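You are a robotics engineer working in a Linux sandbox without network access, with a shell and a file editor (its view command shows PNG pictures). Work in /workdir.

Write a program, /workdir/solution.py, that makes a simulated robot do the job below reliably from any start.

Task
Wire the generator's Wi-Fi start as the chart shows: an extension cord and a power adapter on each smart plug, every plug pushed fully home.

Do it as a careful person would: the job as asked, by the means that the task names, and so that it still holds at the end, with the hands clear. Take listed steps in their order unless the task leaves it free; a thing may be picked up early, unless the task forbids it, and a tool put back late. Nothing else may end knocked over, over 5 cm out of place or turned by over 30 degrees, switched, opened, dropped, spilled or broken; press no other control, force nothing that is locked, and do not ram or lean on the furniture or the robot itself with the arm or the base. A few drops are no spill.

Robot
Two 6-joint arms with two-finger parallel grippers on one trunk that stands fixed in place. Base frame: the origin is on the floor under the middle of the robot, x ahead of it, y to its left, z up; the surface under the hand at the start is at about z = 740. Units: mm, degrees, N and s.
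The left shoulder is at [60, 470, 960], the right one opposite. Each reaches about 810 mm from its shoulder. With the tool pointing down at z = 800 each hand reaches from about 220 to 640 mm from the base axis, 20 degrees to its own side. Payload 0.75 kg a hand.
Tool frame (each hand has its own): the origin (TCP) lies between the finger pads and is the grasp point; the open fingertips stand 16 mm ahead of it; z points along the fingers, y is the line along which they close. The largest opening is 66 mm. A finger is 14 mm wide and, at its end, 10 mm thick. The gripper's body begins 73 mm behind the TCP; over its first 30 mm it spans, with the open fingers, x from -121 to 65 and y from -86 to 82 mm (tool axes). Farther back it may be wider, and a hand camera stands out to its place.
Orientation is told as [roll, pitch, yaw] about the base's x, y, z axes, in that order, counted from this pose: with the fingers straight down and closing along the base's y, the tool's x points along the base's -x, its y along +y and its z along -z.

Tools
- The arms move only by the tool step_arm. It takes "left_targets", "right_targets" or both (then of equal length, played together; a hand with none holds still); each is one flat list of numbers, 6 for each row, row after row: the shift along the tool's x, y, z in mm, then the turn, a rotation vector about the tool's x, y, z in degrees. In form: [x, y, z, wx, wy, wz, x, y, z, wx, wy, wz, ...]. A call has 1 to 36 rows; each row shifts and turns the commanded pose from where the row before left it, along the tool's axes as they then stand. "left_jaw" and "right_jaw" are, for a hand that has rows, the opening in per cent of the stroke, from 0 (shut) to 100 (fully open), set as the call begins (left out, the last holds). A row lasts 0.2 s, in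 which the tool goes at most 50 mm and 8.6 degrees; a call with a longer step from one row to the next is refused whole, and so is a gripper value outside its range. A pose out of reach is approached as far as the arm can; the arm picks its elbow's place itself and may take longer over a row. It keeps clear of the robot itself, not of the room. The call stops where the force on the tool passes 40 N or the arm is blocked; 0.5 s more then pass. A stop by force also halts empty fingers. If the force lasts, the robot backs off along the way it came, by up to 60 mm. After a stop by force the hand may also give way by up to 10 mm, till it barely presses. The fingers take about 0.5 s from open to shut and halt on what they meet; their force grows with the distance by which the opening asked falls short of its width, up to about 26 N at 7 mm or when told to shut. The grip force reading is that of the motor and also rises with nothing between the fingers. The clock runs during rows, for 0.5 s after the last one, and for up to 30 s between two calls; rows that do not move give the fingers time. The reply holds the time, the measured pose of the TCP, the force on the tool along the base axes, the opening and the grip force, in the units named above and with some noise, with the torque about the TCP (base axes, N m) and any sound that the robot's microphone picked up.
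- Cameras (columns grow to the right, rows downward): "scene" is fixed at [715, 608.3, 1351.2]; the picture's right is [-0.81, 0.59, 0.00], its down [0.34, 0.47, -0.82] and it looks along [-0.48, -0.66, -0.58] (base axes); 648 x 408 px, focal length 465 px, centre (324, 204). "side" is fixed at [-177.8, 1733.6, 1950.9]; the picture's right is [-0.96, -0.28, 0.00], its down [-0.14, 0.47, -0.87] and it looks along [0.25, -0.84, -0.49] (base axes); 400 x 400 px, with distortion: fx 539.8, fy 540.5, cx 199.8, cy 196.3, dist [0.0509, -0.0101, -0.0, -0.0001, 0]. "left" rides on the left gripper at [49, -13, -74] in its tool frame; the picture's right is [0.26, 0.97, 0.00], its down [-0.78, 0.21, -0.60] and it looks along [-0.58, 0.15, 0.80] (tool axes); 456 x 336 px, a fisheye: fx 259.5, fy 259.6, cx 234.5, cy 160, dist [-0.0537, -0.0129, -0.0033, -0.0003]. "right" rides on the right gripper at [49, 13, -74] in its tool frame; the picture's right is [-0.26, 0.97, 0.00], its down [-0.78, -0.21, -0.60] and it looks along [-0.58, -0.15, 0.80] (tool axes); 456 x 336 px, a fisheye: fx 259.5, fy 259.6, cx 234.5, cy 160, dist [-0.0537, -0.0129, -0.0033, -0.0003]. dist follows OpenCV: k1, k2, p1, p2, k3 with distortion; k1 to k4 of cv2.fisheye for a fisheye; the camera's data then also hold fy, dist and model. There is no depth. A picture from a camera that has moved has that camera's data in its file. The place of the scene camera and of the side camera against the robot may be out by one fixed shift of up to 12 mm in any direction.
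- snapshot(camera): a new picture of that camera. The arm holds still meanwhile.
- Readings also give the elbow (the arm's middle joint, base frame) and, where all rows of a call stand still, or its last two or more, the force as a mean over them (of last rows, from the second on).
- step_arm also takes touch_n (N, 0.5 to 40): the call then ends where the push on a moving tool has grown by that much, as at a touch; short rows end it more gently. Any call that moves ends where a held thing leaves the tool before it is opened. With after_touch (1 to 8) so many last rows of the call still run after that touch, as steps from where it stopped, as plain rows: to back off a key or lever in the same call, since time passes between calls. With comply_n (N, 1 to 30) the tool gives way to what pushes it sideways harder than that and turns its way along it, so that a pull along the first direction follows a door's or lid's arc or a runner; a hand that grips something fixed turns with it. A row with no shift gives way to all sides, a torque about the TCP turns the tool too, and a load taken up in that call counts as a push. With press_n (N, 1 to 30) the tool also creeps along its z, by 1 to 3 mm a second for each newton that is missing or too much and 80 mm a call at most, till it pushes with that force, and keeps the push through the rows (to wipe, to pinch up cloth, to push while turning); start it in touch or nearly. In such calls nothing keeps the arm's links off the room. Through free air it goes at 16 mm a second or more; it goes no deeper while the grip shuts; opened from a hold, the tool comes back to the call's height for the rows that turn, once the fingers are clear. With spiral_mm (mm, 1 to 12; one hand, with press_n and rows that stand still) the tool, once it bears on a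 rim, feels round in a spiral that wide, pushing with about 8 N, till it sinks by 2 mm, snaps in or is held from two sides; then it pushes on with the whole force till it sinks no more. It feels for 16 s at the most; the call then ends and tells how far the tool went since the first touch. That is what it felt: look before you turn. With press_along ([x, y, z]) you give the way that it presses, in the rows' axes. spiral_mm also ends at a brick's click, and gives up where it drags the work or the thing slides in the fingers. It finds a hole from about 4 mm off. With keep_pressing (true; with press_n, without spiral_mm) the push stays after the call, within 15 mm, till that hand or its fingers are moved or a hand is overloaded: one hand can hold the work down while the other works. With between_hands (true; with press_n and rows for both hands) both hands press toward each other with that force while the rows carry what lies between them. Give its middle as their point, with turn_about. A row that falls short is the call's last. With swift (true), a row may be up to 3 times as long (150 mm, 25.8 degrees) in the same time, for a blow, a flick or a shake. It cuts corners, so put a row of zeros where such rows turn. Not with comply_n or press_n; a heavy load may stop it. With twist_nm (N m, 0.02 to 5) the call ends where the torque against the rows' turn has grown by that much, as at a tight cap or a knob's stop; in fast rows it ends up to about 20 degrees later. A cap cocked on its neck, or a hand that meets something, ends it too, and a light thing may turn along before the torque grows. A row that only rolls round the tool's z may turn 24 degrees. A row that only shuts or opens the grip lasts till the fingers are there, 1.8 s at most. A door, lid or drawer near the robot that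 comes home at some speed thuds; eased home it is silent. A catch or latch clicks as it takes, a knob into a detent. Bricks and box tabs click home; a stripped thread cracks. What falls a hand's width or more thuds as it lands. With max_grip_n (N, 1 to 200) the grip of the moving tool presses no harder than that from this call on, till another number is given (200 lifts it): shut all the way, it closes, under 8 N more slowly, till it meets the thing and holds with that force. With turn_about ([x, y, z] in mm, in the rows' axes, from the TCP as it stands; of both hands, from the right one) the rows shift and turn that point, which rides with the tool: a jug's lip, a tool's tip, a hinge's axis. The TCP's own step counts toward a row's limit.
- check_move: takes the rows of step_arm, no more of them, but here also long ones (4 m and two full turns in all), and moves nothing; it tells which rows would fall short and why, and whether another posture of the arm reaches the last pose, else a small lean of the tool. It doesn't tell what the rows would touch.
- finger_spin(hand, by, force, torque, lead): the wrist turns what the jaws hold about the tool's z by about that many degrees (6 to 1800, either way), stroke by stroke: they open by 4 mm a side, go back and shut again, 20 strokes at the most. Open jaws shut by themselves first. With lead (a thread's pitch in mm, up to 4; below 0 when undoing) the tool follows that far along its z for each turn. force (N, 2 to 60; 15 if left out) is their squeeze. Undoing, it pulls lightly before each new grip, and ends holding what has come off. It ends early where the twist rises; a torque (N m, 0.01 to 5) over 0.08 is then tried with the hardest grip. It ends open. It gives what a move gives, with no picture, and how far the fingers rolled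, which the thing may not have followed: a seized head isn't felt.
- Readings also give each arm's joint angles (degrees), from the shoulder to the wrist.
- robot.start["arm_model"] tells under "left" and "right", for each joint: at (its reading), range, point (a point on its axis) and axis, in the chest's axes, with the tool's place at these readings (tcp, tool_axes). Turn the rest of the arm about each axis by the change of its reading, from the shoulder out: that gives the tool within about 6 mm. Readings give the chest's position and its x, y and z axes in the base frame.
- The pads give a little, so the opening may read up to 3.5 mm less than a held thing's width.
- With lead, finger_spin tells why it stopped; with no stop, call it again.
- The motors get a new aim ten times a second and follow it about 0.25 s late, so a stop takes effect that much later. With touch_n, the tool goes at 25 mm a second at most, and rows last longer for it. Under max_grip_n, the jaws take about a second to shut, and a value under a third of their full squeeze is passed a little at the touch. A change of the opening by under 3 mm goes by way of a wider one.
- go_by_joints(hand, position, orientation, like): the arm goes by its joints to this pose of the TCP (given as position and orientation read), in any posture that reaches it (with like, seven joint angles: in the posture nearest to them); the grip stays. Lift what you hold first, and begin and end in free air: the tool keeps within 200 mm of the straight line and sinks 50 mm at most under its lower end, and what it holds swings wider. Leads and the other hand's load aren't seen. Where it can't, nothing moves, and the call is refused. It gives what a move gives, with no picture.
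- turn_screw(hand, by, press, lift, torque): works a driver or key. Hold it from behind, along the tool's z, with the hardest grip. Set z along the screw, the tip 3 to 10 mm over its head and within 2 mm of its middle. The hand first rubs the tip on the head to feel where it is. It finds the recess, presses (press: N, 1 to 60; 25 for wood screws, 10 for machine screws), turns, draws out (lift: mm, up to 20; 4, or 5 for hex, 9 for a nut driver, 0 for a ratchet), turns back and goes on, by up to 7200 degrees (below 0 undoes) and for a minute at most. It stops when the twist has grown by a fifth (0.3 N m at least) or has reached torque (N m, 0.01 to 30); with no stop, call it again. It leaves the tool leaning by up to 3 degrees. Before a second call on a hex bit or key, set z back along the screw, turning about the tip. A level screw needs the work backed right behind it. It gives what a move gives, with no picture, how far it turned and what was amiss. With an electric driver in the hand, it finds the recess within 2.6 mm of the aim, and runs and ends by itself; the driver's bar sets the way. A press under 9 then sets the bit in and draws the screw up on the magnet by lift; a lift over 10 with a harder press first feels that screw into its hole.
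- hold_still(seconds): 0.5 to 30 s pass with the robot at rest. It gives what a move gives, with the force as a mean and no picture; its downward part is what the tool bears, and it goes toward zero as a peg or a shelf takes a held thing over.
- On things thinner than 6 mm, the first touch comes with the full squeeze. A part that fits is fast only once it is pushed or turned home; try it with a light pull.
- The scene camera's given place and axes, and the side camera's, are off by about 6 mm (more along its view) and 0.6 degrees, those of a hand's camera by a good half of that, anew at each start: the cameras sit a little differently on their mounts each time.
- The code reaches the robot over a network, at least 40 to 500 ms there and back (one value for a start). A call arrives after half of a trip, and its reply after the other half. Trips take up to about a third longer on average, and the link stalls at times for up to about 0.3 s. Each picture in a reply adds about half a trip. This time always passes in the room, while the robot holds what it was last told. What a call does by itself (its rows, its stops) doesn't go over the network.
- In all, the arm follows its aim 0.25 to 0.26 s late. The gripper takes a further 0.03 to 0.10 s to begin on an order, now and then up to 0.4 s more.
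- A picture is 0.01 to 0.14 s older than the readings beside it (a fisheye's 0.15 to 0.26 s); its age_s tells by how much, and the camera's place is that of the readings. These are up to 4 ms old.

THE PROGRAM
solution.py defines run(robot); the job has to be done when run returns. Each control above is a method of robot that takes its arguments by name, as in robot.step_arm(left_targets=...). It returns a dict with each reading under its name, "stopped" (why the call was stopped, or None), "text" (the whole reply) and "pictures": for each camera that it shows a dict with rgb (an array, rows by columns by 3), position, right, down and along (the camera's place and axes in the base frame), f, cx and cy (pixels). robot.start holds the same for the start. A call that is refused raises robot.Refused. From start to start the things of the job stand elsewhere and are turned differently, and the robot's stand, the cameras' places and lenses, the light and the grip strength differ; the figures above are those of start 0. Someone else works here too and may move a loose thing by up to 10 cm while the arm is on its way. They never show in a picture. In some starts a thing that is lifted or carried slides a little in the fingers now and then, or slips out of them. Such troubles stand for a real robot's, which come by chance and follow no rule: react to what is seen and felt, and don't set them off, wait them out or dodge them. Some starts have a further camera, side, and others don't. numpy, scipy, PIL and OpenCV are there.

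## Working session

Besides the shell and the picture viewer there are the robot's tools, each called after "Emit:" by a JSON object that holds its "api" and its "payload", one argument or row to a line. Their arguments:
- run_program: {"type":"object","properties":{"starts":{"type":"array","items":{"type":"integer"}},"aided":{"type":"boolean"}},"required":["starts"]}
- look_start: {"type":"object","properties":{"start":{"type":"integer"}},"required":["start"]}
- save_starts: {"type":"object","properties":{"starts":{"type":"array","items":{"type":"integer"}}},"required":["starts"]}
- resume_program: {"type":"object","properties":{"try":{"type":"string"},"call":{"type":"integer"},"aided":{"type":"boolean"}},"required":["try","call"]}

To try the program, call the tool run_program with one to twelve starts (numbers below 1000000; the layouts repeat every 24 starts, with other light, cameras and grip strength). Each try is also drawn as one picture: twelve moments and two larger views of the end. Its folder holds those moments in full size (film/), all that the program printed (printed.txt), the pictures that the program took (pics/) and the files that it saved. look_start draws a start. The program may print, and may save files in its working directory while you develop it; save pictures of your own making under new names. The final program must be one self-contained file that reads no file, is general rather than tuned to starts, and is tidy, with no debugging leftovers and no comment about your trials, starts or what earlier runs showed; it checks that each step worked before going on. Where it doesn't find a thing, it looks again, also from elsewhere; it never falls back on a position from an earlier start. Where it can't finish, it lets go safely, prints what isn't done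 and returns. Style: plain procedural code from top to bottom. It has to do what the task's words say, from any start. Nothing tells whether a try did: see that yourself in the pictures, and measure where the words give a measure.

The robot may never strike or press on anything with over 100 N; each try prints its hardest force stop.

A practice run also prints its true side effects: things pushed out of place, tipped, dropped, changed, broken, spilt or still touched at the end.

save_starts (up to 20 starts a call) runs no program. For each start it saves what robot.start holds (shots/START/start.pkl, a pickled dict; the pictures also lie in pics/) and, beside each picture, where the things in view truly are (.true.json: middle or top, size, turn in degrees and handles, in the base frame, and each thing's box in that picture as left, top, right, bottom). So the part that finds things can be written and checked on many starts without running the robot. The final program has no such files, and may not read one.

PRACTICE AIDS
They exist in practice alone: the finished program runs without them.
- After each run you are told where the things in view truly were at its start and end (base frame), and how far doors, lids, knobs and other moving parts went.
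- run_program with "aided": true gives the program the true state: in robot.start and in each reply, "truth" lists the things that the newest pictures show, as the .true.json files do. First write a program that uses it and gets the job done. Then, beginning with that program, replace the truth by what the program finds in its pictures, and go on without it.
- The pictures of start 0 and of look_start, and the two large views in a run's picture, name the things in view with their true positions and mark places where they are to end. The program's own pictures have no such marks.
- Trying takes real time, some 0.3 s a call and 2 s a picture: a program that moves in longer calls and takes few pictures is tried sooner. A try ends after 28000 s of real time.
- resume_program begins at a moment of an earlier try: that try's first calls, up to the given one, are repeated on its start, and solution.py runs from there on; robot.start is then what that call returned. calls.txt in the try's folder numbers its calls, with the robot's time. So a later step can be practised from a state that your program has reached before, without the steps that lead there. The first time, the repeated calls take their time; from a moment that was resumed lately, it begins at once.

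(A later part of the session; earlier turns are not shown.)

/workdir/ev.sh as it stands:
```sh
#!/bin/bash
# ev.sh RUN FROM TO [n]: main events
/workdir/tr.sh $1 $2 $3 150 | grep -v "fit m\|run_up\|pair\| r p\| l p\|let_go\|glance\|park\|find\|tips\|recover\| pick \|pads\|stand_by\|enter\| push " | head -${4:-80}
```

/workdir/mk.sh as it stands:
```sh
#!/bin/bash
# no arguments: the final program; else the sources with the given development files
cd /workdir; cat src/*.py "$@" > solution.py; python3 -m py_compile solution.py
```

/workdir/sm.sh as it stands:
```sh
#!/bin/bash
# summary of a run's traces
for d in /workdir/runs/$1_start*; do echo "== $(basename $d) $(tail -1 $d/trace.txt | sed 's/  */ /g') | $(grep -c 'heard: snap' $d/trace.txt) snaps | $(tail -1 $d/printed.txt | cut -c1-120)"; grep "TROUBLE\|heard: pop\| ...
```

```bash
cd /workdir && ./mk.sh hook.py t.py && cp -r src old/src_038 && cat t.py && head -60 hook.py
```

```text
run = developing(run)


# ================= development hook
import pickle, time, sys, traceback
np.set_printoptions(precision=1, suppress=True, linewidth=200)
DEV = {'call': 0, 'depth': 0, 'log': [], 'quiet': 0, 'out': open('trace.txt', 'w', buffering=1), 't0': time.time(), 'states': {}}
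def note(*a): print('%4d %5.0f' % (DEV['call'], ROBOT['reply']['time'] if ROBOT else 0), ' ' * DEV['depth'], *a, file=DEV['out'])
class Spy:
    def __init__(s, r): s.r, s.start, s.Refused = r, r.start, r.Refused
    def snapshot(s, **k):
        r = s.r.snapshot(**k); DEV['call'] += 1; DEV['truth'] = r.get('truth'); return r
    def step_arm(s, **k):
        r = s.r.step_arm(**k); DEV['call'] += 1
        extra = [l for l in r['text'].split('\n') if not l.startswith(('time', 'left_', 'right_', 'chest', 'left joints', 'right joints', 'truth', 'stops so far'))]
        if extra: note('TEXT', extra)
        if DEV.get('loud'):
            ROBOT['reply'] = r
            note('   ', *[f"{h[0]} p{tool_now(h)[:3,3]} F{np.array(r[h+'_force'])} o{r[h+'_opening']}" for h in SIDE if h + '_targets' in k])
        return r
def brief(v):
    if isinstance(v, (dict, list)): return ''
    if isinstance(v, Grasp): return 'G(%s f%d s%d t%d)' % (v.point, v.facing, v.swing, v.tilt)
    if isinstance(v, np.ndarray) and v.shape == (4, 4): return '%s/%.0f' % (v[:3, 3].round(), heading(v))
    return str(v) if isinstance(v, (str, int, bool, float, np.ndarray)) else '.'
def traced(name, loud=False, after=None):
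    f = globals()[name]
    def g(*a, **k):
        note(name, *map(brief, a)); DEV['depth'] += 1; was = DEV.get('loud'); DEV['loud'] = loud or was
        try:
            r = f(*a, **k)
            if after: after(r, *a)
            return r
        except Trouble as t:
            if not hasattr(t, 'told'): note('TROUBLE', t); t.told = True
            raise
        finally: DEV['depth'] -= 1; DEV['loud'] = was
    globals()[name] = g
def plain_arms(): return pickle.loads(pickle.dumps({h: {**a, 'hold': tuple(a.get('hold') or ())} for h, a in ARMS.items()}))
def overlay(view, shape, T, cov):
    e = outline(view, shape, T, cov, spacing=2.5)
    if len(e['pixels']):
        m, c = find_edges(view, e, 1.); view['entry']['dots'].append((np.float32(e['pixels']), (c > .3) & (abs(m) < 1)))
_look, _refine, _fit_pair, _detect = look, refine, fit_pair, detect
def look(hand, picture=None):
    view = _look(hand, picture); f = sys._getframe(1)
    tag = f.f_back.f_code.co_name if f.f_code.co_name[0] == '<' else f.f_code.co_name
    view['entry'] = {'call': DEV['call'], 'hand': hand, 'tag': tag, 'dots': [], 'joints': view['joints'], 'camera': view['camera'], 'truth': DEV.get('truth'),
                     'arms': plain_arms(), 'reply': {k: v for k, v in ROBOT['reply'].items() if k not in ('pictures', 'truth', 'arm_model')}, 'cords': {c: np.packbits(m) for c, m in CORDS.items()}, 'places': dict(PLACES), 'seats': dict(SEATS)}
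    DEV['log'].append(view['entry']); return view
def detect(view, shape, *r):
    DEV['quiet'] += 1; R = _detect(view, shape, *r); DEV['quiet'] -= 1
    for f in R: overlay(view, shape, f['T'], view['covering'])
    return R
def refine(view, shape, guess, *a, **k):
    f = _refine(view, shape, guess, *a, **k)
    if not DEV['quiet']:
        if view['entry']['tag'] != 'measure': overlay(view, shape, f['T'], view['covering'])
        note('fit m%.2f sh%.2f' % (f['match'], f['share']), 'd', offset(inverse(guess) @ seen_pose(f)))
    return f
def fit_pair(views, shapes, poses, priors, spreads, *a):
```

Emit:
{"api": "run_program", "payload": {
  "starts": [103,105,106,111,98,116,117,119,112]
}}

```text
start 103: the program ran to its end; ended at 1078 s after 487 calls; force stops 0; side effects: none; picture: runs/038_start103/film.png
truly, at the start (base frame, mm): short orange extension cord middle [497.0, 77.0, 749.0]; short orange cord socket middle [520.0, -22.0, 750.0], turned 158.0 degrees; short orange cord plug middle [573.0, -51.0, 750.0], turned 159.0 degrees; short green extension cord middle [372.0, 163.0, 745.0]; short green cord socket middle [272.0, 47.0, 750.0], turned 150.0 degrees; short green cord plug middle [320.0, 11.0, 750.0], turned 150.0 degrees; adapter lead middle [447.0, -414.0, 743.0]; power adapter middle [449.0, -244.0, 755.0], turned -3.0 degrees; barrel plug middle [513.0, -245.0, 746.0], turned -3.0 degrees; adapter lead middle [242.0, -466.0, 741.0]; power adapter middle [292.0, -298.0, 755.0], turned -27.0 degrees; barrel plug middle [350.0, -325.0, 746.0], turned -27.0 degrees; green taped smart plug middle [346.0, -77.0, 755.0], turned -171.0 degrees; red taped smart plug middle [468.0, -105.0, 755.0], turned 149.0 degrees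; wiring chart middle [760.0, -138.0, 873.0], turned -95.0 degrees
truly, at the end (base frame, mm): short orange extension cord middle [464.0, 197.0, 783.0]; short orange cord socket middle [475.0, 45.0, 755.0], turned 158.0 degrees; short orange cord plug middle [548.0, 182.0, 797.0], turned 91.0 degrees; short green extension cord middle [483.0, 204.0, 822.0]; short green cord socket middle [386.0, 60.0, 756.0], turned 154.0 degrees; short green cord plug middle [548.0, 119.0, 796.0], turned 91.0 degrees; adapter lead middle [449.0, -298.0, 762.0]; power adapter middle [446.0, -29.0, 755.0], turned -22.0 degrees; barrel plug middle [550.0, -339.0, 791.0], turned 60.0 degrees; adapter lead middle [403.0, -294.0, 756.0]; power adapter middle [352.0, -11.0, 755.0], turned -25.0 degrees; barrel plug middle [550.0, -401.0, 791.0], turned 135.0 degrees; green taped smart plug middle [365.0, 29.0, 756.0], turned 154.0 degrees; red taped smart plug middle [457.0, 12.0, 755.0], turned 158.0 degrees
Everything is plugged in.

start 105: the program ran to its end; ended at 977 s after 506 calls; force stops 0; side effects: none; picture: runs/038_start105/film.png
truly, at the start (base frame, mm): short orange extension cord middle [329.0, 220.0, 744.0]; short orange cord socket middle [374.0, 74.0, 750.0], turned -152.0 degrees; short orange cord plug middle [430.0, 96.0, 750.0], turned -152.0 degrees; short green extension cord middle [332.0, 131.0, 755.0]; short green cord socket middle [286.0, -11.0, 750.0], turned 172.0 degrees; short green cord plug middle [344.0, -28.0, 750.0], turned 172.0 degrees; adapter lead middle [489.0, -323.0, 743.0]; power adapter middle [523.0, -179.0, 755.0], turned 6.0 degrees; barrel plug middle [587.0, -170.0, 746.0], turned 6.0 degrees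; adapter lead middle [263.0, -470.0, 743.0]; power adapter middle [311.0, -302.0, 755.0], turned -27.0 degrees; barrel plug middle [369.0, -328.0, 746.0], turned -27.0 degrees; green taped smart plug middle [362.0, -116.0, 755.0], turned 167.0 degrees; red taped smart plug middle [500.0, -97.0, 755.0], turned 178.0 degrees
truly, at the end (base frame, mm): short orange extension cord middle [493.0, 244.0, 805.0]; short orange cord socket middle [453.0, 71.0, 756.0], turned 173.0 degrees; short orange cord plug middle [548.0, 181.0, 797.0], turned 90.0 degrees; short green extension cord middle [472.0, 211.0, 840.0]; short green cord socket middle [391.0, 81.0, 756.0], turned 156.0 degrees; short green cord plug middle [547.0, 120.0, 797.0], turned 90.0 degrees; adapter lead middle [428.0, -263.0, 760.0]; power adapter middle [444.0, -8.0, 755.0], turned -7.0 degrees; barrel plug middle [550.0, -339.0, 791.0], turned 59.0 degrees; adapter lead middle [402.0, -275.0, 757.0]; power adapter middle [359.0, 9.0, 755.0], turned -24.0 degrees; barrel plug middle [550.0, -401.0, 791.0], turned 150.0 degrees; green taped smart plug middle [372.0, 49.0, 756.0], turned 156.0 degrees; red taped smart plug middle [444.0, 35.0, 755.0], turned 173.0 degrees
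Everything is plugged in.

start 106: the program ran to its end; ended at 1484 s after 819 calls; force stops 0; side effects: none; picture: runs/038_start106/film.png
truly, at the start (base frame, mm): short orange extension cord middle [434.0, 332.0, 746.0]; short orange cord socket middle [456.0, 178.0, 750.0], turned -161.0 degrees; short orange cord plug middle [517.0, 197.0, 750.0], turned -161.0 degrees; short green extension cord middle [399.0, 365.0, 768.0]; short green cord socket middle [316.0, 238.0, 754.0], turned 63.0 degrees; short green cord plug middle [374.0, 211.0, 756.0], turned 80.0 degrees; adapter lead middle [502.0, -319.0, 743.0]; power adapter middle [488.0, -164.0, 755.0], turned 19.0 degrees; barrel plug middle [548.0, -141.0, 746.0], turned 19.0 degrees; adapter lead middle [396.0, -408.0, 743.0]; power adapter middle [338.0, -242.0, 755.0], turned 9.0 degrees; barrel plug middle [401.0, -230.0, 746.0], turned 9.0 degrees; green taped smart plug middle [437.0, -22.0, 755.0], turned 176.0 degrees; red taped smart plug middle [541.0, -1.0, 755.0], turned -174.0 degrees; wiring chart middle [731.0, 24.0, 873.0], turned -102.0 degrees
truly, at the end (base frame, mm): short orange extension cord middle [560.0, 358.0, 801.0]; short orange cord socket middle [499.0, 198.0, 756.0], turned 163.0 degrees; short orange cord plug middle [599.0, 281.0, 797.0], turned 90.0 degrees; short green extension cord middle [582.0, 345.0, 840.0]; short green cord socket middle [567.0, 221.0, 803.0], turned -27.0 degrees; short green cord plug middle [628.0, 204.0, 818.0], turned 36.0 degrees; adapter lead middle [520.0, -158.0, 764.0]; power adapter middle [476.0, 122.0, 756.0], turned -17.0 degrees; barrel plug middle [601.0, -239.0, 792.0], turned 76.0 degrees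; adapter lead middle [442.0, -207.0, 758.0]; power adapter middle [329.0, 24.0, 755.0], turned 20.0 degrees; barrel plug middle [600.0, -301.0, 791.0], turned 73.0 degrees; red taped smart plug middle [484.0, 164.0, 755.0], turned 163.0 degrees; green taped smart plug middle [310.0, 62.0, 755.0], turned -160.0 degrees
Trouble: the START barrel has shifted in the fingers.
Trouble: the STOP barrel has shifted in the fingers.
Trouble: the STOP barrel has shifted in the fingers.
Trouble: the STOP barrel has shifted in the fingers.
Trouble: the hand does not settle over the green smart plug.
Trouble: the STOP barrel is not where it was.
Trouble: the STOP barrel has shifted in the fingers.
Trouble: the green plug is not seen in the fingers.
Not plugged in: START adapter, green socket.

start 111: the program ran to its end; ended at 934 s after 505 calls; force stops 0; side effects: none; picture: runs/038_start111/film.png
truly, at the start (base frame, mm): short orange extension cord middle [506.0, 305.0, 748.0]; short orange cord socket middle [528.0, 158.0, 750.0], turned 0.0 degrees; short orange cord plug middle [557.0, 162.0, 750.0], turned 29.0 degrees; short green extension cord middle [433.0, 281.0, 747.0]; short green cord socket middle [351.0, 150.0, 750.0], turned 160.0 degrees; short green cord plug middle [412.0, 122.0, 751.0], turned 160.0 degrees; adapter lead middle [501.0, -343.0, 743.0]; power adapter middle [473.0, -190.0, 755.0], turned 24.0 degrees; barrel plug middle [530.0, -162.0, 746.0], turned 24.0 degrees; adapter lead middle [394.0, -333.0, 743.0]; power adapter middle [331.0, -169.0, 755.0], turned 10.0 degrees; barrel plug middle [394.0, -155.0, 746.0], turned 10.0 degrees; green taped smart plug middle [419.0, 0.0, 755.0], turned -147.0 degrees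; red taped smart plug middle [512.0, 4.0, 755.0], turned -172.0 degrees; wiring chart middle [717.0, -52.0, 873.0], turned -76.0 degrees
truly, at the end (base frame, mm): short orange extension cord middle [528.0, 329.0, 812.0]; short orange cord socket middle [500.0, 174.0, 758.0], turned -9.0 degrees; short orange cord plug middle [598.0, 281.0, 797.0], turned -89.0 degrees; short green extension cord middle [505.0, 294.0, 810.0]; short green cord socket middle [384.0, 148.0, 757.0], turned 147.0 degrees; short green cord plug middle [597.0, 219.0, 798.0], turned 90.0 degrees; adapter lead middle [509.0, -186.0, 764.0]; power adapter middle [488.0, 96.0, 755.0], turned -9.0 degrees; barrel plug middle [600.0, -239.0, 792.0], turned 75.0 degrees; adapter lead middle [418.0, -186.0, 758.0]; power adapter middle [340.0, 81.0, 756.0], turned -33.0 degrees; barrel plug middle [600.0, -301.0, 791.0], turned 75.0 degrees; green taped smart plug middle [359.0, 119.0, 755.0], turned 147.0 degrees; red taped smart plug middle [490.0, 138.0, 757.0], turned 171.0 degrees
Trouble: stopped in row 8 (left hand): the held thing left the tool; the commanded pose is now the measured one.
Everything is plugged in.

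start 98: the program ran to its end; ended at 920 s after 489 calls; force stops 0; side effects: none; picture: runs/038_start98/film.png
truly, at the start (base frame, mm): short orange extension cord middle [518.0, 210.0, 744.0]; short orange cord socket middle [453.0, 93.0, 750.0], turned 140.0 degrees; short orange cord plug middle [494.0, 49.0, 750.0], turned 140.0 degrees; short green extension cord middle [289.0, 232.0, 745.0]; short green cord socket middle [294.0, 80.0, 750.0], turned -167.0 degrees; short green cord plug middle [355.0, 86.0, 750.0], turned -167.0 degrees; adapter lead middle [451.0, -388.0, 743.0]; power adapter middle [461.0, -213.0, 755.0], turned -14.0 degrees; barrel plug middle [524.0, -226.0, 746.0], turned -14.0 degrees; adapter lead middle [315.0, -476.0, 743.0]; power adapter middle [320.0, -301.0, 755.0], turned -12.0 degrees; barrel plug middle [383.0, -312.0, 746.0], turned -12.0 degrees; green taped smart plug middle [410.0, -43.0, 755.0], turned -164.0 degrees; red taped smart plug middle [530.0, -61.0, 755.0], turned -170.0 degrees
truly, at the end (base frame, mm): short orange extension cord middle [531.0, 292.0, 794.0]; short orange cord socket middle [507.0, 133.0, 756.0], turned 160.0 degrees; short orange cord plug middle [598.0, 231.0, 797.0], turned 91.0 degrees; short green extension cord middle [523.0, 248.0, 818.0]; short green cord socket middle [417.0, 104.0, 755.0], turned 152.0 degrees; short green cord plug middle [598.0, 169.0, 796.0], turned 91.0 degrees; adapter lead middle [520.0, -227.0, 762.0]; power adapter middle [480.0, 59.0, 755.0], turned -20.0 degrees; barrel plug middle [600.0, -289.0, 791.0], turned 74.0 degrees; adapter lead middle [462.0, -243.0, 758.0]; power adapter middle [379.0, 35.0, 756.0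], turned -29.0 degrees; barrel plug middle [600.0, -351.0, 791.0], turned 134.0 degrees; green taped smart plug middle [395.0, 74.0, 756.0], turned 151.0 degrees; red taped smart plug middle [490.0, 100.0, 756.0], turned 160.0 degrees
Everything is plugged in.

start 116: the program ran to its end; ended at 1879 s after 883 calls; force stops 1, the hardest at 40 N; side effects: none; picture: runs/038_start116/film.png
truly, at the start (base frame, mm): short orange extension cord middle [576.0, 248.0, 785.0]; short orange cord socket middle [471.0, 150.0, 749.0], turned 160.0 degrees; short orange cord plug middle [524.0, 120.0, 750.0], turned 156.0 degrees; short green extension cord middle [409.0, 334.0, 745.0]; short green cord socket middle [316.0, 213.0, 750.0], turned 153.0 degrees; short green cord plug middle [366.0, 179.0, 750.0], turned 153.0 degrees; adapter lead middle [508.0, -420.0, 743.0]; power adapter middle [439.0, -259.0, 755.0], turned 13.0 degrees; barrel plug middle [501.0, -243.0, 746.0], turned 13.0 degrees; adapter lead middle [370.0, -358.0, 743.0]; power adapter middle [334.0, -210.0, 755.0], turned 30.0 degrees; barrel plug middle [388.0, -176.0, 746.0], turned 30.0 degrees; green taped smart plug middle [453.0, 6.0, 755.0], turned -177.0 degrees; red taped smart plug middle [534.0, -9.0, 755.0], turned 179.0 degrees
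truly, at the end (base frame, mm): short orange extension cord middle [510.0, 256.0, 797.0]; short orange cord socket middle [494.0, 283.0, 757.0], turned 146.0 degrees; short orange cord plug middle [597.0, 280.0, 797.0], turned 90.0 degrees; short green extension cord middle [487.0, 311.0, 772.0]; short green cord socket middle [391.0, 184.0, 755.0], turned 153.0 degrees; short green cord plug middle [477.0, 199.0, 796.0], turned 177.0 degrees; adapter lead middle [476.0, -68.0, 759.0]; power adapter middle [450.0, 217.0, 755.0], turned -34.0 degrees; barrel plug middle [600.0, -239.0, 792.0], turned 90.0 degrees; adapter lead middle [422.0, -160.0, 756.0]; power adapter middle [355.0, 113.0, 755.0], turned -27.0 degrees; barrel plug middle [600.0, -301.0, 791.0], turned 75.0 degrees; red taped smart plug middle [470.0, 255.0, 756.0], turned 146.0 degrees; green taped smart plug middle [369.0, 153.0, 755.0], turned 153.0 degrees
Trouble: the orange plug is not where it was.
Trouble: the orange plug is not where it was.
Trouble: the orange plug is not where it was.
Trouble: the orange plug is not where it was.
Trouble: the orange plug is not where it was.
Trouble: the orange plug is not where it was.
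Trouble: the orange plug is not where it was.
Trouble: something is in the way at the orange plug.
Trouble: the green plug does not enter the outlet.
Trouble: stopped in row 17 (left hand): the force on the tool passed its limit at 40 N (the readings are from after the stop); the commanded pose is now the measured one.
Trouble: the green plug is not where it was.
Trouble: the red smart plug is not where it was.
Trouble: stopped in row 5 (left hand): the held thing left the tool; the commanded pose is now the measured one.
Trouble: the green plug has shifted in the fingers.
Trouble: the green plug is nowhere to be seen.
Trouble: the green plug is not where it was.
Not plugged in: green plug.

start 117: the program ran to its end; ended at 2457 s after 1225 calls; force stops 0; side effects: none; picture: runs/038_start117/film.png
truly, at the start (base frame, mm): short orange extension cord middle [601.0, 199.0, 793.0]; short orange cord socket middle [507.0, 101.0, 750.0], turned 149.0 degrees; short orange cord plug middle [553.0, 59.0, 750.0], turned 144.0 degrees; short green extension cord middle [343.0, 278.0, 745.0]; short green cord socket middle [322.0, 127.0, 750.0], turned -177.0 degrees; short green cord plug middle [382.0, 122.0, 750.0], turned -177.0 degrees; adapter lead middle [417.0, -308.0, 743.0]; power adapter middle [461.0, -138.0, 755.0], turned -26.0 degrees; barrel plug middle [520.0, -164.0, 746.0], turned -26.0 degrees; adapter lead middle [374.0, -441.0, 743.0]; power adapter middle [320.0, -274.0, 755.0], turned 5.0 degrees; barrel plug middle [382.0, -268.0, 746.0], turned -6.0 degrees; green taped smart plug middle [454.0, 3.0, 755.0], turned -168.0 degrees; red taped smart plug middle [576.0, -35.0, 755.0], turned 156.0 degrees
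truly, at the end (base frame, mm): short orange extension cord middle [514.0, 303.0, 787.0]; short orange cord socket middle [473.0, 235.0, 754.0], turned -24.0 degrees; short orange cord plug middle [507.0, 171.0, 755.0], turned -84.0 degrees; short green extension cord middle [578.0, 270.0, 832.0]; short green cord socket middle [527.0, 134.0, 758.0], turned 165.0 degrees; short green cord plug middle [598.0, 170.0, 797.0], turned 90.0 degrees; adapter lead middle [547.0, 38.0, 764.0]; power adapter middle [441.0, 161.0, 755.0], turned 157.0 degrees; barrel plug middle [533.0, -209.0, 749.0], turned 47.0 degrees; adapter lead middle [508.0, -183.0, 761.0]; power adapter middle [507.0, 57.0, 755.0], turned -15.0 degrees; barrel plug middle [600.0, -350.0, 792.0], turned 59.0 degrees; red taped smart plug middle [462.0, 198.0, 756.0], turned -23.0 degrees; green taped smart plug middle [512.0, 99.0, 756.0], turned 165.0 degrees
Trouble: the orange plug does not enter the outlet.
Trouble: the orange plug is not where it was.
Trouble: the orange plug is nowhere to be seen.
Trouble: the orange plug is nowhere to be seen.
Trouble: the orange plug is nowhere to be seen.
Trouble: the orange plug is nowhere to be seen.
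Trouble: the orange plug is nowhere to be seen.
Trouble: the orange plug is nowhere to be seen.
Trouble: the orange plug is nowhere to be seen.
Trouble: the green plug is not seen at the outlet.
Trouble: something is in the way at the green plug.
Trouble: something is in the way at the green plug.
Trouble: the orange plug is not where it was.
Trouble: the orange plug is not where it was.
Trouble: the orange plug is not seen in the fingers.
Trouble: there is no room for the orange plug.
Trouble: the STOP barrel has come out of the relay.
Not plugged in: STOP barrel, orange plug.

start 119: the program ran to its end; ended at 3021 s after 1394 calls; force stops 1, the hardest at 41 N; side effects: none; picture: runs/038_start119/film.png
truly, at the start (base frame, mm): short orange extension cord middle [478.0, 250.0, 744.0]; short orange cord socket middle [444.0, 121.0, 750.0], turned 153.0 degrees; short orange cord plug middle [494.0, 87.0, 750.0], turned 154.0 degrees; short green extension cord middle [275.0, 276.0, 745.0]; short green cord socket middle [275.0, 124.0, 750.0], turned -168.0 degrees; short green cord plug middle [336.0, 128.0, 750.0], turned -169.0 degrees; adapter lead middle [434.0, -317.0, 743.0]; power adapter middle [432.0, -140.0, 755.0], turned -10.0 degrees; barrel plug middle [495.0, -151.0, 746.0], turned -9.0 degrees; adapter lead middle [418.0, -353.0, 744.0]; power adapter middle [305.0, -219.0, 755.0], turned 30.0 degrees; barrel plug middle [360.0, -185.0, 746.0], turned 28.0 degrees; green taped smart plug middle [386.0, -26.0, 755.0], turned -142.0 degrees; red taped smart plug middle [522.0, -14.0, 755.0], turned 175.0 degrees; wiring chart middle [709.0, 23.0, 873.0], turned -102.0 degrees
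truly, at the end (base frame, mm): short orange extension cord middle [499.0, 381.0, 803.0]; short orange cord socket middle [478.0, 238.0, 757.0], turned 159.0 degrees; short orange cord plug middle [548.0, 281.0, 797.0], turned 90.0 degrees; short green extension cord middle [593.0, 242.0, 939.0]; short green cord socket middle [528.0, 176.0, 823.0], turned 142.0 degrees; short green cord plug middle [549.0, 219.0, 797.0], turned 90.0 degrees; adapter lead middle [467.0, -226.0, 773.0]; power adapter middle [476.0, -250.0, 761.0], turned 92.0 degrees; barrel plug middle [550.0, -240.0, 792.0], turned -16.0 degrees; adapter lead middle [458.0, -149.0, 758.0]; power adapter middle [496.0, 132.0, 765.0], turned -37.0 degrees; barrel plug middle [550.0, -301.0, 792.0], turned 149.0 degrees; red taped smart plug middle [460.0, 206.0, 756.0], turned 159.0 degrees; green taped smart plug middle [509.0, 159.0, 796.0], turned 143.0 degrees
Trouble: the STOP barrel does not enter the relay.
Trouble: stopped in row 5 (right hand): the force on the tool passed its limit at 41 N (the readings are from after the stop); the commanded pose is now the measured one.
Trouble: the STOP barrel is not seen at the relay.
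Trouble: the STOP adapter is nowhere to be seen.
Trouble: the STOP adapter is nowhere to be seen.
Trouble: the STOP adapter is nowhere to be seen.
Trouble: the STOP adapter is nowhere to be seen.
Trouble: the STOP adapter is nowhere to be seen.
Trouble: the STOP adapter is nowhere to be seen.
Trouble: the STOP adapter is nowhere to be seen.
Trouble: the STOP adapter is nowhere to be seen.
Trouble: the STOP adapter is nowhere to be seen.
Trouble: the green smart plug is nowhere to be seen.
Trouble: the green smart plug is nowhere to be seen.
Trouble: the green smart plug is nowhere to be seen.
Not plugged in: STOP adapter.

start 112: the program ran to its end; ended at 1203 s after 580 calls; force stops 0; side effects: none; picture: runs/038_start112/film.png
truly, at the start (base frame, mm): short orange extension cord middle [389.0, 165.0, 745.0]; short orange cord socket middle [310.0, 37.0, 750.0], turned 163.0 degrees; short orange cord plug middle [362.0, 5.0, 750.0], turned 160.0 degrees; short green extension cord middle [342.0, 300.0, 746.0]; short green cord socket middle [314.0, 146.0, 750.0], turned -177.0 degrees; short green cord plug middle [413.0, 151.0, 757.0], turned -166.0 degrees; adapter lead middle [491.0, -386.0, 743.0]; power adapter middle [448.0, -231.0, 755.0], turned 23.0 degrees; barrel plug middle [506.0, -204.0, 746.0], turned 23.0 degrees; adapter lead middle [379.0, -254.0, 743.0]; power adapter middle [335.0, -85.0, 755.0], turned 4.0 degrees; barrel plug middle [399.0, -78.0, 746.0], turned 4.0 degrees; green taped smart plug middle [460.0, -50.0, 755.0], turned -159.0 degrees; red taped smart plug middle [586.0, 1.0, 755.0], turned -156.0 degrees
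truly, at the end (base frame, mm): short orange extension cord middle [708.0, 250.0, 873.0]; short orange cord socket middle [629.0, 151.0, 800.0], turned 146.0 degrees; short orange cord plug middle [599.0, 281.0, 798.0], turned 90.0 degrees; short green extension cord middle [688.0, 252.0, 879.0]; short green cord socket middle [589.0, 170.0, 805.0], turned -158.0 degrees; short green cord plug middle [598.0, 220.0, 797.0], turned 90.0 degrees; adapter lead middle [516.0, -113.0, 761.0]; power adapter middle [591.0, 93.0, 763.0], turned -33.0 degrees; barrel plug middle [600.0, -239.0, 792.0], turned 75.0 degrees; adapter lead middle [488.0, -131.0, 756.0]; power adapter middle [524.0, 138.0, 774.0], turned 25.0 degrees; barrel plug middle [600.0, -301.0, 791.0], turned 76.0 degrees; green taped smart plug middle [557.0, 154.0, 795.0], turned -154.0 degrees; red taped smart plug middle [607.0, 127.0, 782.0], turned 146.0 degrees
Trouble: something is in the way at the orange plug.
Trouble: the red smart plug is nowhere to be seen.
Everything is plugged in.
```

```bash
cd /workdir && ./sm.sh 038 20; cat tr.sh; ./ev.sh 038_start106 0 900 150
```

```text
== 038_start103  487 1078 end: real 1602 s, cpu 90 s, mem 248 | 8 snaps | Everything is plugged in.
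== 038_start105  506 977 end: real 1445 s, cpu 88 s, mem 250 | 8 snaps | Everything is plugged in.
== 038_start106  819 1484 end: real 2027 s, cpu 119 s, mem 254 | 6 snaps | Not plugged in: START adapter, green socket.
31 the START barrel has shifted in the fingers
150 the STOP barrel has shifted in the fingers
168 the STOP barrel has shifted in the fingers
200 the STOP barrel has shifted in the fingers
287 the hand does not settle over the green smart plug
560 the STOP barrel is not where it was
593 the STOP barrel has shifted in the fingers
748 the green plug is not seen in the fingers
== 038_start111  505 934 end: real 1473 s, cpu 94 s, mem 251 | 8 snaps | Everything is plugged in.
412 stopped in row 8 (left hand): the held thing left the tool; the commanded po
== 038_start112  580 1203 end: real 1756 s, cpu 124 s, mem 248 | 8 snaps | Everything is plugged in.
407 something is in the way at the orange plug
529 the red smart plug is nowhere to be seen
== 038_start116  883 1878 end: real 2596 s, cpu 184 s, mem 254 | 7 snaps | Not plugged in: green plug.
396 the orange plug is not where it was
404 the orange plug is not where it was
412 the orange plug is not where it was
422 the orange plug is not where it was
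430 the orange plug is not where it was
438 the orange plug is not where it was
446 the orange plug is not where it was
476 something is in the way at the orange plug
627 the green plug does not enter the outlet
635 TEXT ['heard: thud']
656 stopped in row 17 (left hand): the force on the tool passed its limit at 40 
673 the green plug is not where it was
683 the red smart plug is not where it was
745 stopped in row 5 (left hand): the held thing left the tool; the commanded po
783 the green plug has shifted in the fingers
865 the green plug is nowhere to be seen
878 the green plug is not where it was
== 038_start117 1225 2457 end: real 4819 s, cpu 334 s, mem 251 | 7 snaps | Not plugged in: STOP barrel, orange plug.
501 the orange plug does not enter the outlet
534 the orange plug is not where it was
586 the orange plug is nowhere to be seen
637 the orange plug is nowhere to be seen
688 the orange plug is nowhere to be seen
739 the orange plug is nowhere to be seen
790 the orange plug is nowhere to be seen
841 the orange plug is nowhere to be seen
892 the orange plug is nowhere to be seen
950 the green plug is not seen at the outlet
968 something is in the way at the green plug
980 something is in the way at the green plug
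988 the orange plug is not where it was
1986 orange plug is not where it was
2192 orange plug is not seen in the fingers
2197 is no room for the orange plug
2259 ['heard: pop']
2425 STOP barrel has come out of the relay
== 038_start119 1394 3021 end: real 4077 s, cpu 415 s, mem 248 | 6 snaps | Not plugged in: STOP adapter.
160 the STOP barrel does not enter the relay
164 stopped in row 5 (right hand): the force on the tool passed its limit at 41 
187 the STOP barrel is not seen at the relay
531 the STOP adapter is nowhere to be seen
585 the STOP adapter is nowhere to be seen
639 the STOP adapter is nowhere to be seen
790 the STOP adapter is nowhere to be seen
844 the STOP adapter is nowhere to be seen
898 the STOP adapter is nowhere to be seen
952 the STOP adapter is nowhere to be seen
2231 STOP adapter is nowhere to be seen
2348 STOP adapter is nowhere to be seen
2806 green smart plug is nowhere to be seen
2912 green smart plug is nowhere to be seen
3016 green smart plug is nowhere to be seen
== 038_start98  489 920 end: real 1453 s, cpu 92 s, mem 249 | 8 snaps | Everything is plugged in.
#!/bin/bash
# tr.sh RUN FROM TO
awk -v a=$2 -v b=$3 '$1>=a && $1<=b' /workdir/runs/$1/trace.txt | grep -v "checkpoint\| sight \|within_reach\|check_grasp" | sed 's/  */ /g; s/\[ /[/g; s/ \]/]/g; s/-0\. /0 /g; s/\. / /g' | cut -d' ' -f2,4- | cut -c1-${4:-150}
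0 survey 
18 True {'near': np.float64(258.0), 'left': np.float64(540.0)} [0.4 -0.2 0 -1 0.3 -1.5] [-0.9 -0.8 0.2 1.5 0.3 -2.3] chart [639 48 740.]/-12 green sma
18 plug_into_box START barrel relay START
20 take right START barrel G((-12, 0) f0 s0 t35) True
26 before shutting: miss (base) [1.4 0.4 3.4] F [0.6 0 0.1]
28 opening 11.7
30 insert right relay [0 -31 0.]/165
31 TROUBLE the START barrel has shifted in the fingers
33 lay_down right
33 put_down right [482 -380 746.]/-175
38 plug_into_box START barrel relay START
40 take right START barrel G((-12, 0) f0 s-5 t32) True
49 before shutting: miss (base) [-0.9 -1.6 3.8] F [-0.5 -0.9 1.3]
51 opening 13.0
53 insert right relay [0 -31 0.]/165
117 TEXT ['heard: snap']
120 plug_into_box STOP barrel relay STOP
122 rearrange right STOP barrel 0
122 fetch STOP barrel  0 right
122 take right STOP barrel G((-12, 0) f0 s0 t0) False
130 before shutting: miss (base) [1.3 0.9 5.7] F [3.3 3.5 0.8]
132 opening 11.9
132 put_down right [424 -189 746.]/110
139 take right STOP barrel G((-12, 0) f0 s0 t35) True
147 before shutting: miss (base) [2.3 0.2 4.1] F [-0.6 0.6 1.4]
149 opening 11.8
150 TROUBLE the STOP barrel has shifted in the fingers
152 lay_down right
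152 put_down right [444 -230 746.]/116
157 plug_into_box STOP barrel relay STOP
159 take right STOP barrel G((-12, 0) f0 s-20 t35) True
165 before shutting: miss (base) [0.3 -0.7 4.1] F [-1.8 1.1 0.9]
167 opening 12.0
168 TROUBLE the STOP barrel has shifted in the fingers
170 lay_down right
170 put_down right [442 -260 746.]/121
175 plug_into_box STOP barrel relay STOP
177 rearrange right STOP barrel 0
177 make_way STOP barrel 0
177 fetch STOP barrel  0 right
177 take right STOP barrel G((-12, 0) f0 s0 t0) False
183 before shutting: miss (base) [-1.3 0.6 4.1] F [0.4 0.3 2.2]
185 opening 12.2
185 put_down right [443 -260 746.]/106
191 take right STOP barrel G((-12, 0) f0 s-20 t35) True
197 before shutting: miss (base) [0.8 -0.1 4.] F [-0.7 -0.1 -0.3]
199 opening 12.1
200 TROUBLE the STOP barrel has shifted in the fingers
202 lay_down right
202 put_down right [422 -301 746.]/135
207 join green smart plug 180 START adapter [-37 0 0.]/0
212 take right START adapter G((-18, 0) f0 s0 t35) True
217 before shutting: miss (base) [-0.1 -0.1 1.1] F [-1 -0.9 1.2]
219 opening 55.4
223 take left green smart plug G((-18.5, 5.1) f180 s0 t32) True
228 before shutting: miss (base) [1.1 -0.6 1.1] F [1.2 0.2 0.9]
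230 opening 61.5
231 meeting green smart plug [-37 0 0.]/0
231 meet [403 -62 794.]/-90 [410 -144 798.]/90
234 insert right green smart plug [-37 0 0.]/0
256 TEXT ['heard: snap']
260 lay_down left
260 put_down left [411 -48 756.]/89
264 join green socket 0 green smart plug [0 0 0.]/180
269 take right green smart plug G((-18.5, 5.1) f0 s0 t35) True
287 TROUBLE the hand does not settle over the green smart plug
291 join green socket 0 green smart plug [0 0 0.]/180
296 take right green smart plug G((-18.5, 5.1) f0 s0 t35) True
302 before shutting: miss (base) [1.5 1 3.5] F [-0.8 -1.7 0.4]
304 opening 61.7
308 take left green socket G((-14, 0) f0 s0 t32) True
317 before shutting: miss (base) [0.4 -0.9 1.4] F [-1.6 0.2 2.3]
319 opening 20.0
320 meeting green socket [0 0 0.]/180
320 meet [320 175 796.]/-137 [296 98 798.]/40
323 insert right green socket [0 0 0.]/180
386 lay_down right
386 put_down right [313 76 756.]/109
391 join red smart plug 180 STOP adapter [-37 0 0.]/0
394 rearrange left red smart plug 180
394 fetch red smart plug  0 left
397 take right red smart plug G((-18.5, 22) f90 s12 t-43) False
404 before shutting: miss (base) [-0.4 -0.1 -0.8] F [-2.8 -3.9 2.1]
406 opening 36.4
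406 put_down right [523 9 756.]/110
416 rearrange right STOP adapter 0
416 fetch STOP adapter  0 right
416 take right STOP adapter G((-18, 0) f0 s0 t0) False
425 before shutting: miss (base) [-1.2 0.5 -0.2] F [-0.1 -0.4 1.3]
427 opening 55.1
427 put_down right [494 -149 755.]/79
433 take right STOP adapter G((-18, 0) f0 s0 t35) True
441 before shutting: miss (base) [-0.3 0 4.1] F [-0.4 -0.2 0.1]
443 opening 55.4
447 take left red smart plug G((-18.5, 5.1) f180 s0 t35) True
452 before shutting: miss (base) [1.6 -1.2 2.5] F [-0.1 -1.4 2.1]
454 opening 61.1
455 meeting red smart plug [-37 0 0.]/0
455 meet [501 -37 816.]/-78 [525 -115 819.]/101
458 insert right red smart plug [-37 0 0.]/0
481 TEXT ['heard: snap']
485 lay_down left
485 put_down left [482 -18 756.]/101
489 join orange socket 0 red smart plug [0 0 0.]/180
494 take right red smart plug G((-18.5, 5.1) f0 s0 t35) True
500 before shutting: miss (base) [0.8 -0.2 4.5] F [0.9 0.4 1.1]
502 opening 61.2
506 take left orange socket G((-14, 0) f0 s0 t35) True
513 before shutting: miss (base) [-0.3 -0.6 0.6] F [-1.8 1.3 2.]
515 opening 25.6
516 meeting orange socket [0 0 0.]/180
516 meet [427 80 798.]/-78 [442 0 798.]/101
519 insert right orange socket [0 0 0.]/180
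546 TEXT ['heard: snap']
552 lay_down right
552 put_down right [436 59 756.]/101
556 plug_into_box STOP barrel relay STOP
558 take right STOP barrel G((-12, 0) f0 s20 t43) True
560 TROUBLE the STOP barrel is not where it was
564 plug_into_box STOP barrel relay STOP
566 rearrange right STOP barrel 0
566 fetch STOP barrel  0 right
566 take right STOP barrel G((-12, 0) f0 s0 t0) False
574 before shutting: miss (base) [0.8 0 5.5] F [0.1 -0.7 2.2]
576 opening 12.2
576 put_down right [384 -302 746.]/-131
582 take right STOP barrel G((-12, 0) f0 s0 t39) True
590 before shutting: miss (base) [4.5 1.6 4.8] F [0.1 0.3 0.3]
592 opening 11.9
593 TROUBLE the STOP barrel has shifted in the fingers
595 lay_down right
595 put_down right [388 -348 746.]/43
600 plug_into_box STOP barrel relay STOP
602 take right STOP barrel G((-12, 0) f0 s0 t35) True
607 before shutting: miss (base) [-0.4 -1.1 1.8] F [-5.7 -1.7 8.9]
609 opening 11.8
611 insert right relay [0 31 0.]/165
666 TEXT ['heard: snap']
669 plug_into_box orange plug outlet STOP
670 uncover left orange plug
672 rearrange left orange plug 0
672 fetch orange plug  0 left
672 take left orange plug G((-14, 0) f0 s0 t12) False
679 before shutting: miss (base) [0.1 0.9 1.] F [1.1 0.6 0.4]
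681 opening 25.4
681 put_down left [529 98 750.]/-57
688 take left orange plug G((-14, 0) f0 s0 t32) True
695 before shutting: miss (base) [-1.5 0.3 -0.7] F [-2.2 1.7 2.6]
697 opening 25.7
699 insert left outlet [0 31 0.]/180
```

```bash
cd /workdir && sed -n '60,140p' hook.py; grep -n "" runs/038_start106/trace.txt | sed -n '1,70p' | sed 's/  */ /g' | cut -c1-170
```

```text
def fit_pair(views, shapes, poses, priors, spreads, *a):
    P, m = _fit_pair(views, shapes, poses, priors, spreads, *a)
    for k, v in enumerate(views):
        own = P[k + 1]; oth = own @ (inverse(P[0]) if k else P[0])
        overlay(v, shapes[k], own, v['covering'] + (covers(shapes[1 - k], oth) if len(views) > 1 else [])); overlay(v, shapes[1 - k], oth, v['covering'] + covers(shapes[k], own))
        v['entry']['pair'] = (poses, priors, P)
    note('pair', np.round(m, 2).tolist(), 'dX', offset(inverse(priors[0]) @ P[0]), 'slip', *[offset(inverse(a) @ b) for a, b in zip(priors[1:], P[1:])])
    return P, m
_measure = measure
def measure(hand, host, link, *a):
    link = _measure(hand, host, link, *a); home = anchor(host) @ link @ DEV['seat']
    note('tips', prong_tips(hand, home), 'ang', angles(inverse(home) @ held_pose(hand)))
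    return link
_insert = insert
def insert(hand, host, seat):
    DEV['seat'] = seat; return _insert(hand, host, seat)
def checkpoint(*a):
    DEV['states'][DEV['call']] = pickle.dumps((PLACES, SEATS, plain_arms())); note('checkpoint')
def restore(robot, folder, call):
    D = pickle.load(open(f'/workdir/runs/{folder}/log.pkl', 'rb'))
    P, S, A = pickle.loads(D['states'][call]) if call in D['states'] else [(l['places'], l['seats'], l['arms']) for l in D['log'] if l['call'] == call][0]
    for a in A.values(): a['hold'] = a['hold'] and Grasp(*a['hold'])
    PLACES.update(P); SEATS.update(S); ARMS.update(A); DEV['call'] = call
    ROBOT.update(robot=robot, reply=robot.start)
for n in ('recover', 'find', 'rearrange', 'fetch', 'make_way', 'bring_closer', 'make_room', 'hand_over', 'put_down', 'let_go', 'park', 'lay_down', 'sight', 'enter', 'within_reach', 'stand_by', 'uncover'): traced(n)
for n in ('plug_into_box', 'join', 'pick', 'insert'): traced(n, after=checkpoint)
traced('push', True); traced('check_plug')
traced('survey', after=lambda r, *a: (note(r, EDGES, ARMS['left']['bias'], ARMS['right']['bias'], *[f'{n} {brief(T)}' for n, T in PLACES.items()]), checkpoint()))
traced('take', after=lambda r, h, *a: note('opening', opening_now(h)))
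traced('glance'); traced('meeting', after=lambda r, *a: note('meet', brief(r[1]), brief(r[2])))
traced('check_grasp', after=lambda r, h, *a: note('pads', carry(inverse(ARMS[h]['grasp']), (0, 0, 8)), 'lean %.0f' % np.degrees(np.arcsin(ARMS[h]['grasp'][2, 0]))))
_run_up = run_up
def run_up(hand, T, *d):
    _run_up(hand, T, *d); note('run_up miss', offset(inverse(T) @ tool_now(hand)))
_grip, _onward = grip, onward
def onward(hand, T): DEV['goal'] = T; return _onward(hand, T)
def grip(hand, opening):
    if opening == 0: note('before shutting: miss (base)', tool_now(hand)[:3, 3] - DEV['goal'][:3, 3], 'F', np.array(ROBOT['reply'][hand + '_force']))
    _grip(hand, opening)
def developing(f):
    def g(robot):
        try: f(Spy(robot))
        except Exception: print(traceback.format_exc()[-900:])
        finally:
            note('end: real %.0f s, cpu %.0f s, mem %d' % (time.time() - DEV['t0'], time.process_time(), __import__('resource').getrusage(0).ru_maxrss / 1000))
            pickle.dump({'log': DEV['log'], 'states': DEV['states']}, open('log.pkl', 'wb'))
    return g
1: 0 0 survey 
2: 8 26 park left
3: 17 51 park right
4: 18 56 True {'near': np.float64(258.0), 'left': np.float64(540.0)} [ 0.4 -0.2 -0. -1. 0.3 -1.5] [-0.9 -0.8 0.2 1.5 0.3 -2.3] chart [639. 48. 740.]/-12 green smart plug 
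5: 18 56 checkpoint
6: 18 56 plug_into_box START barrel relay START
7: 18 56 park left
8: 18 56 pick right START barrel
9: 18 56 within_reach right START barrel 0
10: 18 56 find right START barrel
11: 18 56 glance right START barrel [ 401.2 -227.8 746.4] 0 200
12: 20 63 take right START barrel G((-12, 0) f0 s0 t35) True
13: 21 66 sight right START barrel 30 0.55
14: 22 66 fit m0.87 sh1.00 d [-0.3 0.1 -0.2 2.3 0.3 -0.2]
15: 23 69 run_up miss [ 1.9 -0. -1.2 0.1 -0. 0.2]
16: 23 69 sight right START barrel 6 0.55
17: 24 69 fit m0.91 sh1.00 d [-0.2 -0.1 0.1 0.3 -0.6 -0.1]
18: 26 73 before shutting: miss (base) [1.4 0.4 3.4] F [0.6 0. 0.1]
19: 28 76 opening 11.7
20: 28 76 check_grasp right
21: 29 76 fit m0.85 sh0.76 d [-2.2 2.9 -1.3 1.1 -0.3 1.7]
22: 29 76 pads [-15.3 -2.3 9.4] lean 35
23: 29 76 checkpoint
24: 30 83 insert right relay [ 0. -31. 0.]/165
25: 30 83 check_grasp right relay
26: 31 83 fit m0.76 sh0.76 d [ 0. 0.6 -1.2 0.2 -0.1 0.9]
27: 31 83 fit m0.74 sh0.76 d [-0. 0.5 -0.4 0.1 -0.2 0.8]
28: 31 83 TROUBLE the START barrel has shifted in the fingers
29: 31 83 recover
30: 33 86 lay_down right
31: 33 86 put_down right [ 482. -380. 746.]/-175
32: 35 94 let_go right
33: 37 98 park right
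34: 38 102 park left
35: 38 102 plug_into_box START barrel relay START
36: 38 102 park left
37: 38 102 pick right START barrel
38: 38 102 within_reach right START barrel 0
39: 38 102 find right START barrel
40: 38 102 glance right START barrel [ 497.5 -379.6 746.9] 0 200
41: 40 105 take right START barrel G((-12, 0) f0 s-5 t32) True
42: 41 110 sight right START barrel 30 0.55
43: 42 110 fit m0.88 sh1.00 d [ 0.9 2.5 1.1 -10.2 -0. -0.2]
44: 43 113 run_up miss [-1.8 1.8 2.3 -0.8 0.3 -0.8]
45: 43 113 sight right START barrel 6 0.55
46: 44 113 fit m0.86 sh1.00 d [-0.1 0.4 -0.1 -3.8 0.2 0. ]
47: 45 117 run_up miss [-1. 0.1 0.3 -0.1 0. 0. ]
48: 45 117 sight right START barrel 6 0.55
49: 46 117 fit m0.87 sh1.00 d [-0.2 -0.2 0.1 -0.7 -0.3 -0. ]
50: 49 122 before shutting: miss (base) [-0.9 -1.6 3.8] F [-0.5 -0.9 1.3]
51: 51 125 opening 13.0
52: 51 125 check_grasp right
53: 52 125 fit m0.77 sh0.76 d [-3.7 1.8 0.4 0. 0.3 -1.1]
54: 52 125 pads [-13.4 -2. 7.7] lean 32
55: 52 125 checkpoint
56: 53 132 insert right relay [ 0. -31. 0.]/165
57: 53 132 check_grasp right relay
58: 54 132 fit m0.73 sh0.75 d [-0.2 -0.4 0.2 0.5 0.2 -0.4]
59: 54 132 fit m0.73 sh0.73 d [-0.2 -0.3 0.1 0.1 0.1 -0.3]
60: 54 132 pads [-13.3 -1.8 7.6] lean 32
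61: 56 134 fit m0.75 sh0.70 d [ 2. -6.4 4.9 -0.3 0.5 -0.9]
62: 56 134 pair [0.69, 0.91] dX [ 4.4 -9.2 4.2 -0. 0.1 0. ] slip [ 0. 0. -0.1 0. 0. -0. ]
63: 56 134 tips [-4.4 -6.9 10.5] ang [-0.9 -0.5 0.1]
64: 56 134 enter right relay [ 0. -31. 0.]/165 [ 606. -278. 782.]/0
65: 57 137 run_up miss [ 2.3 0.8 -4.2 -0.4 0.8 -0.6]
66: 58 137 pair [0.7, 0.91] dX [-0.1 -0.3 -0. -0.1 0. -0.2] slip [ 0. -0.1 -0. 0. 0. -0. ]
67: 58 137 tips [-3.5 -1.1 6. ] ang [-0.9 -0.8 0.2]
68: 59 141 run_up miss [-1. -0.5 0.8 -0. -0.2 -0.3]
69: 60 141 pair [0.7, 0.9] dX [-0. -0.3 0.1 -0.1 0. -0.1] slip [ 0. 0. -0. 0. 0. -0.]
70: 60 141 tips [-2.2 0.2 -0.4] ang [-0.3 0.2 0.1]
```

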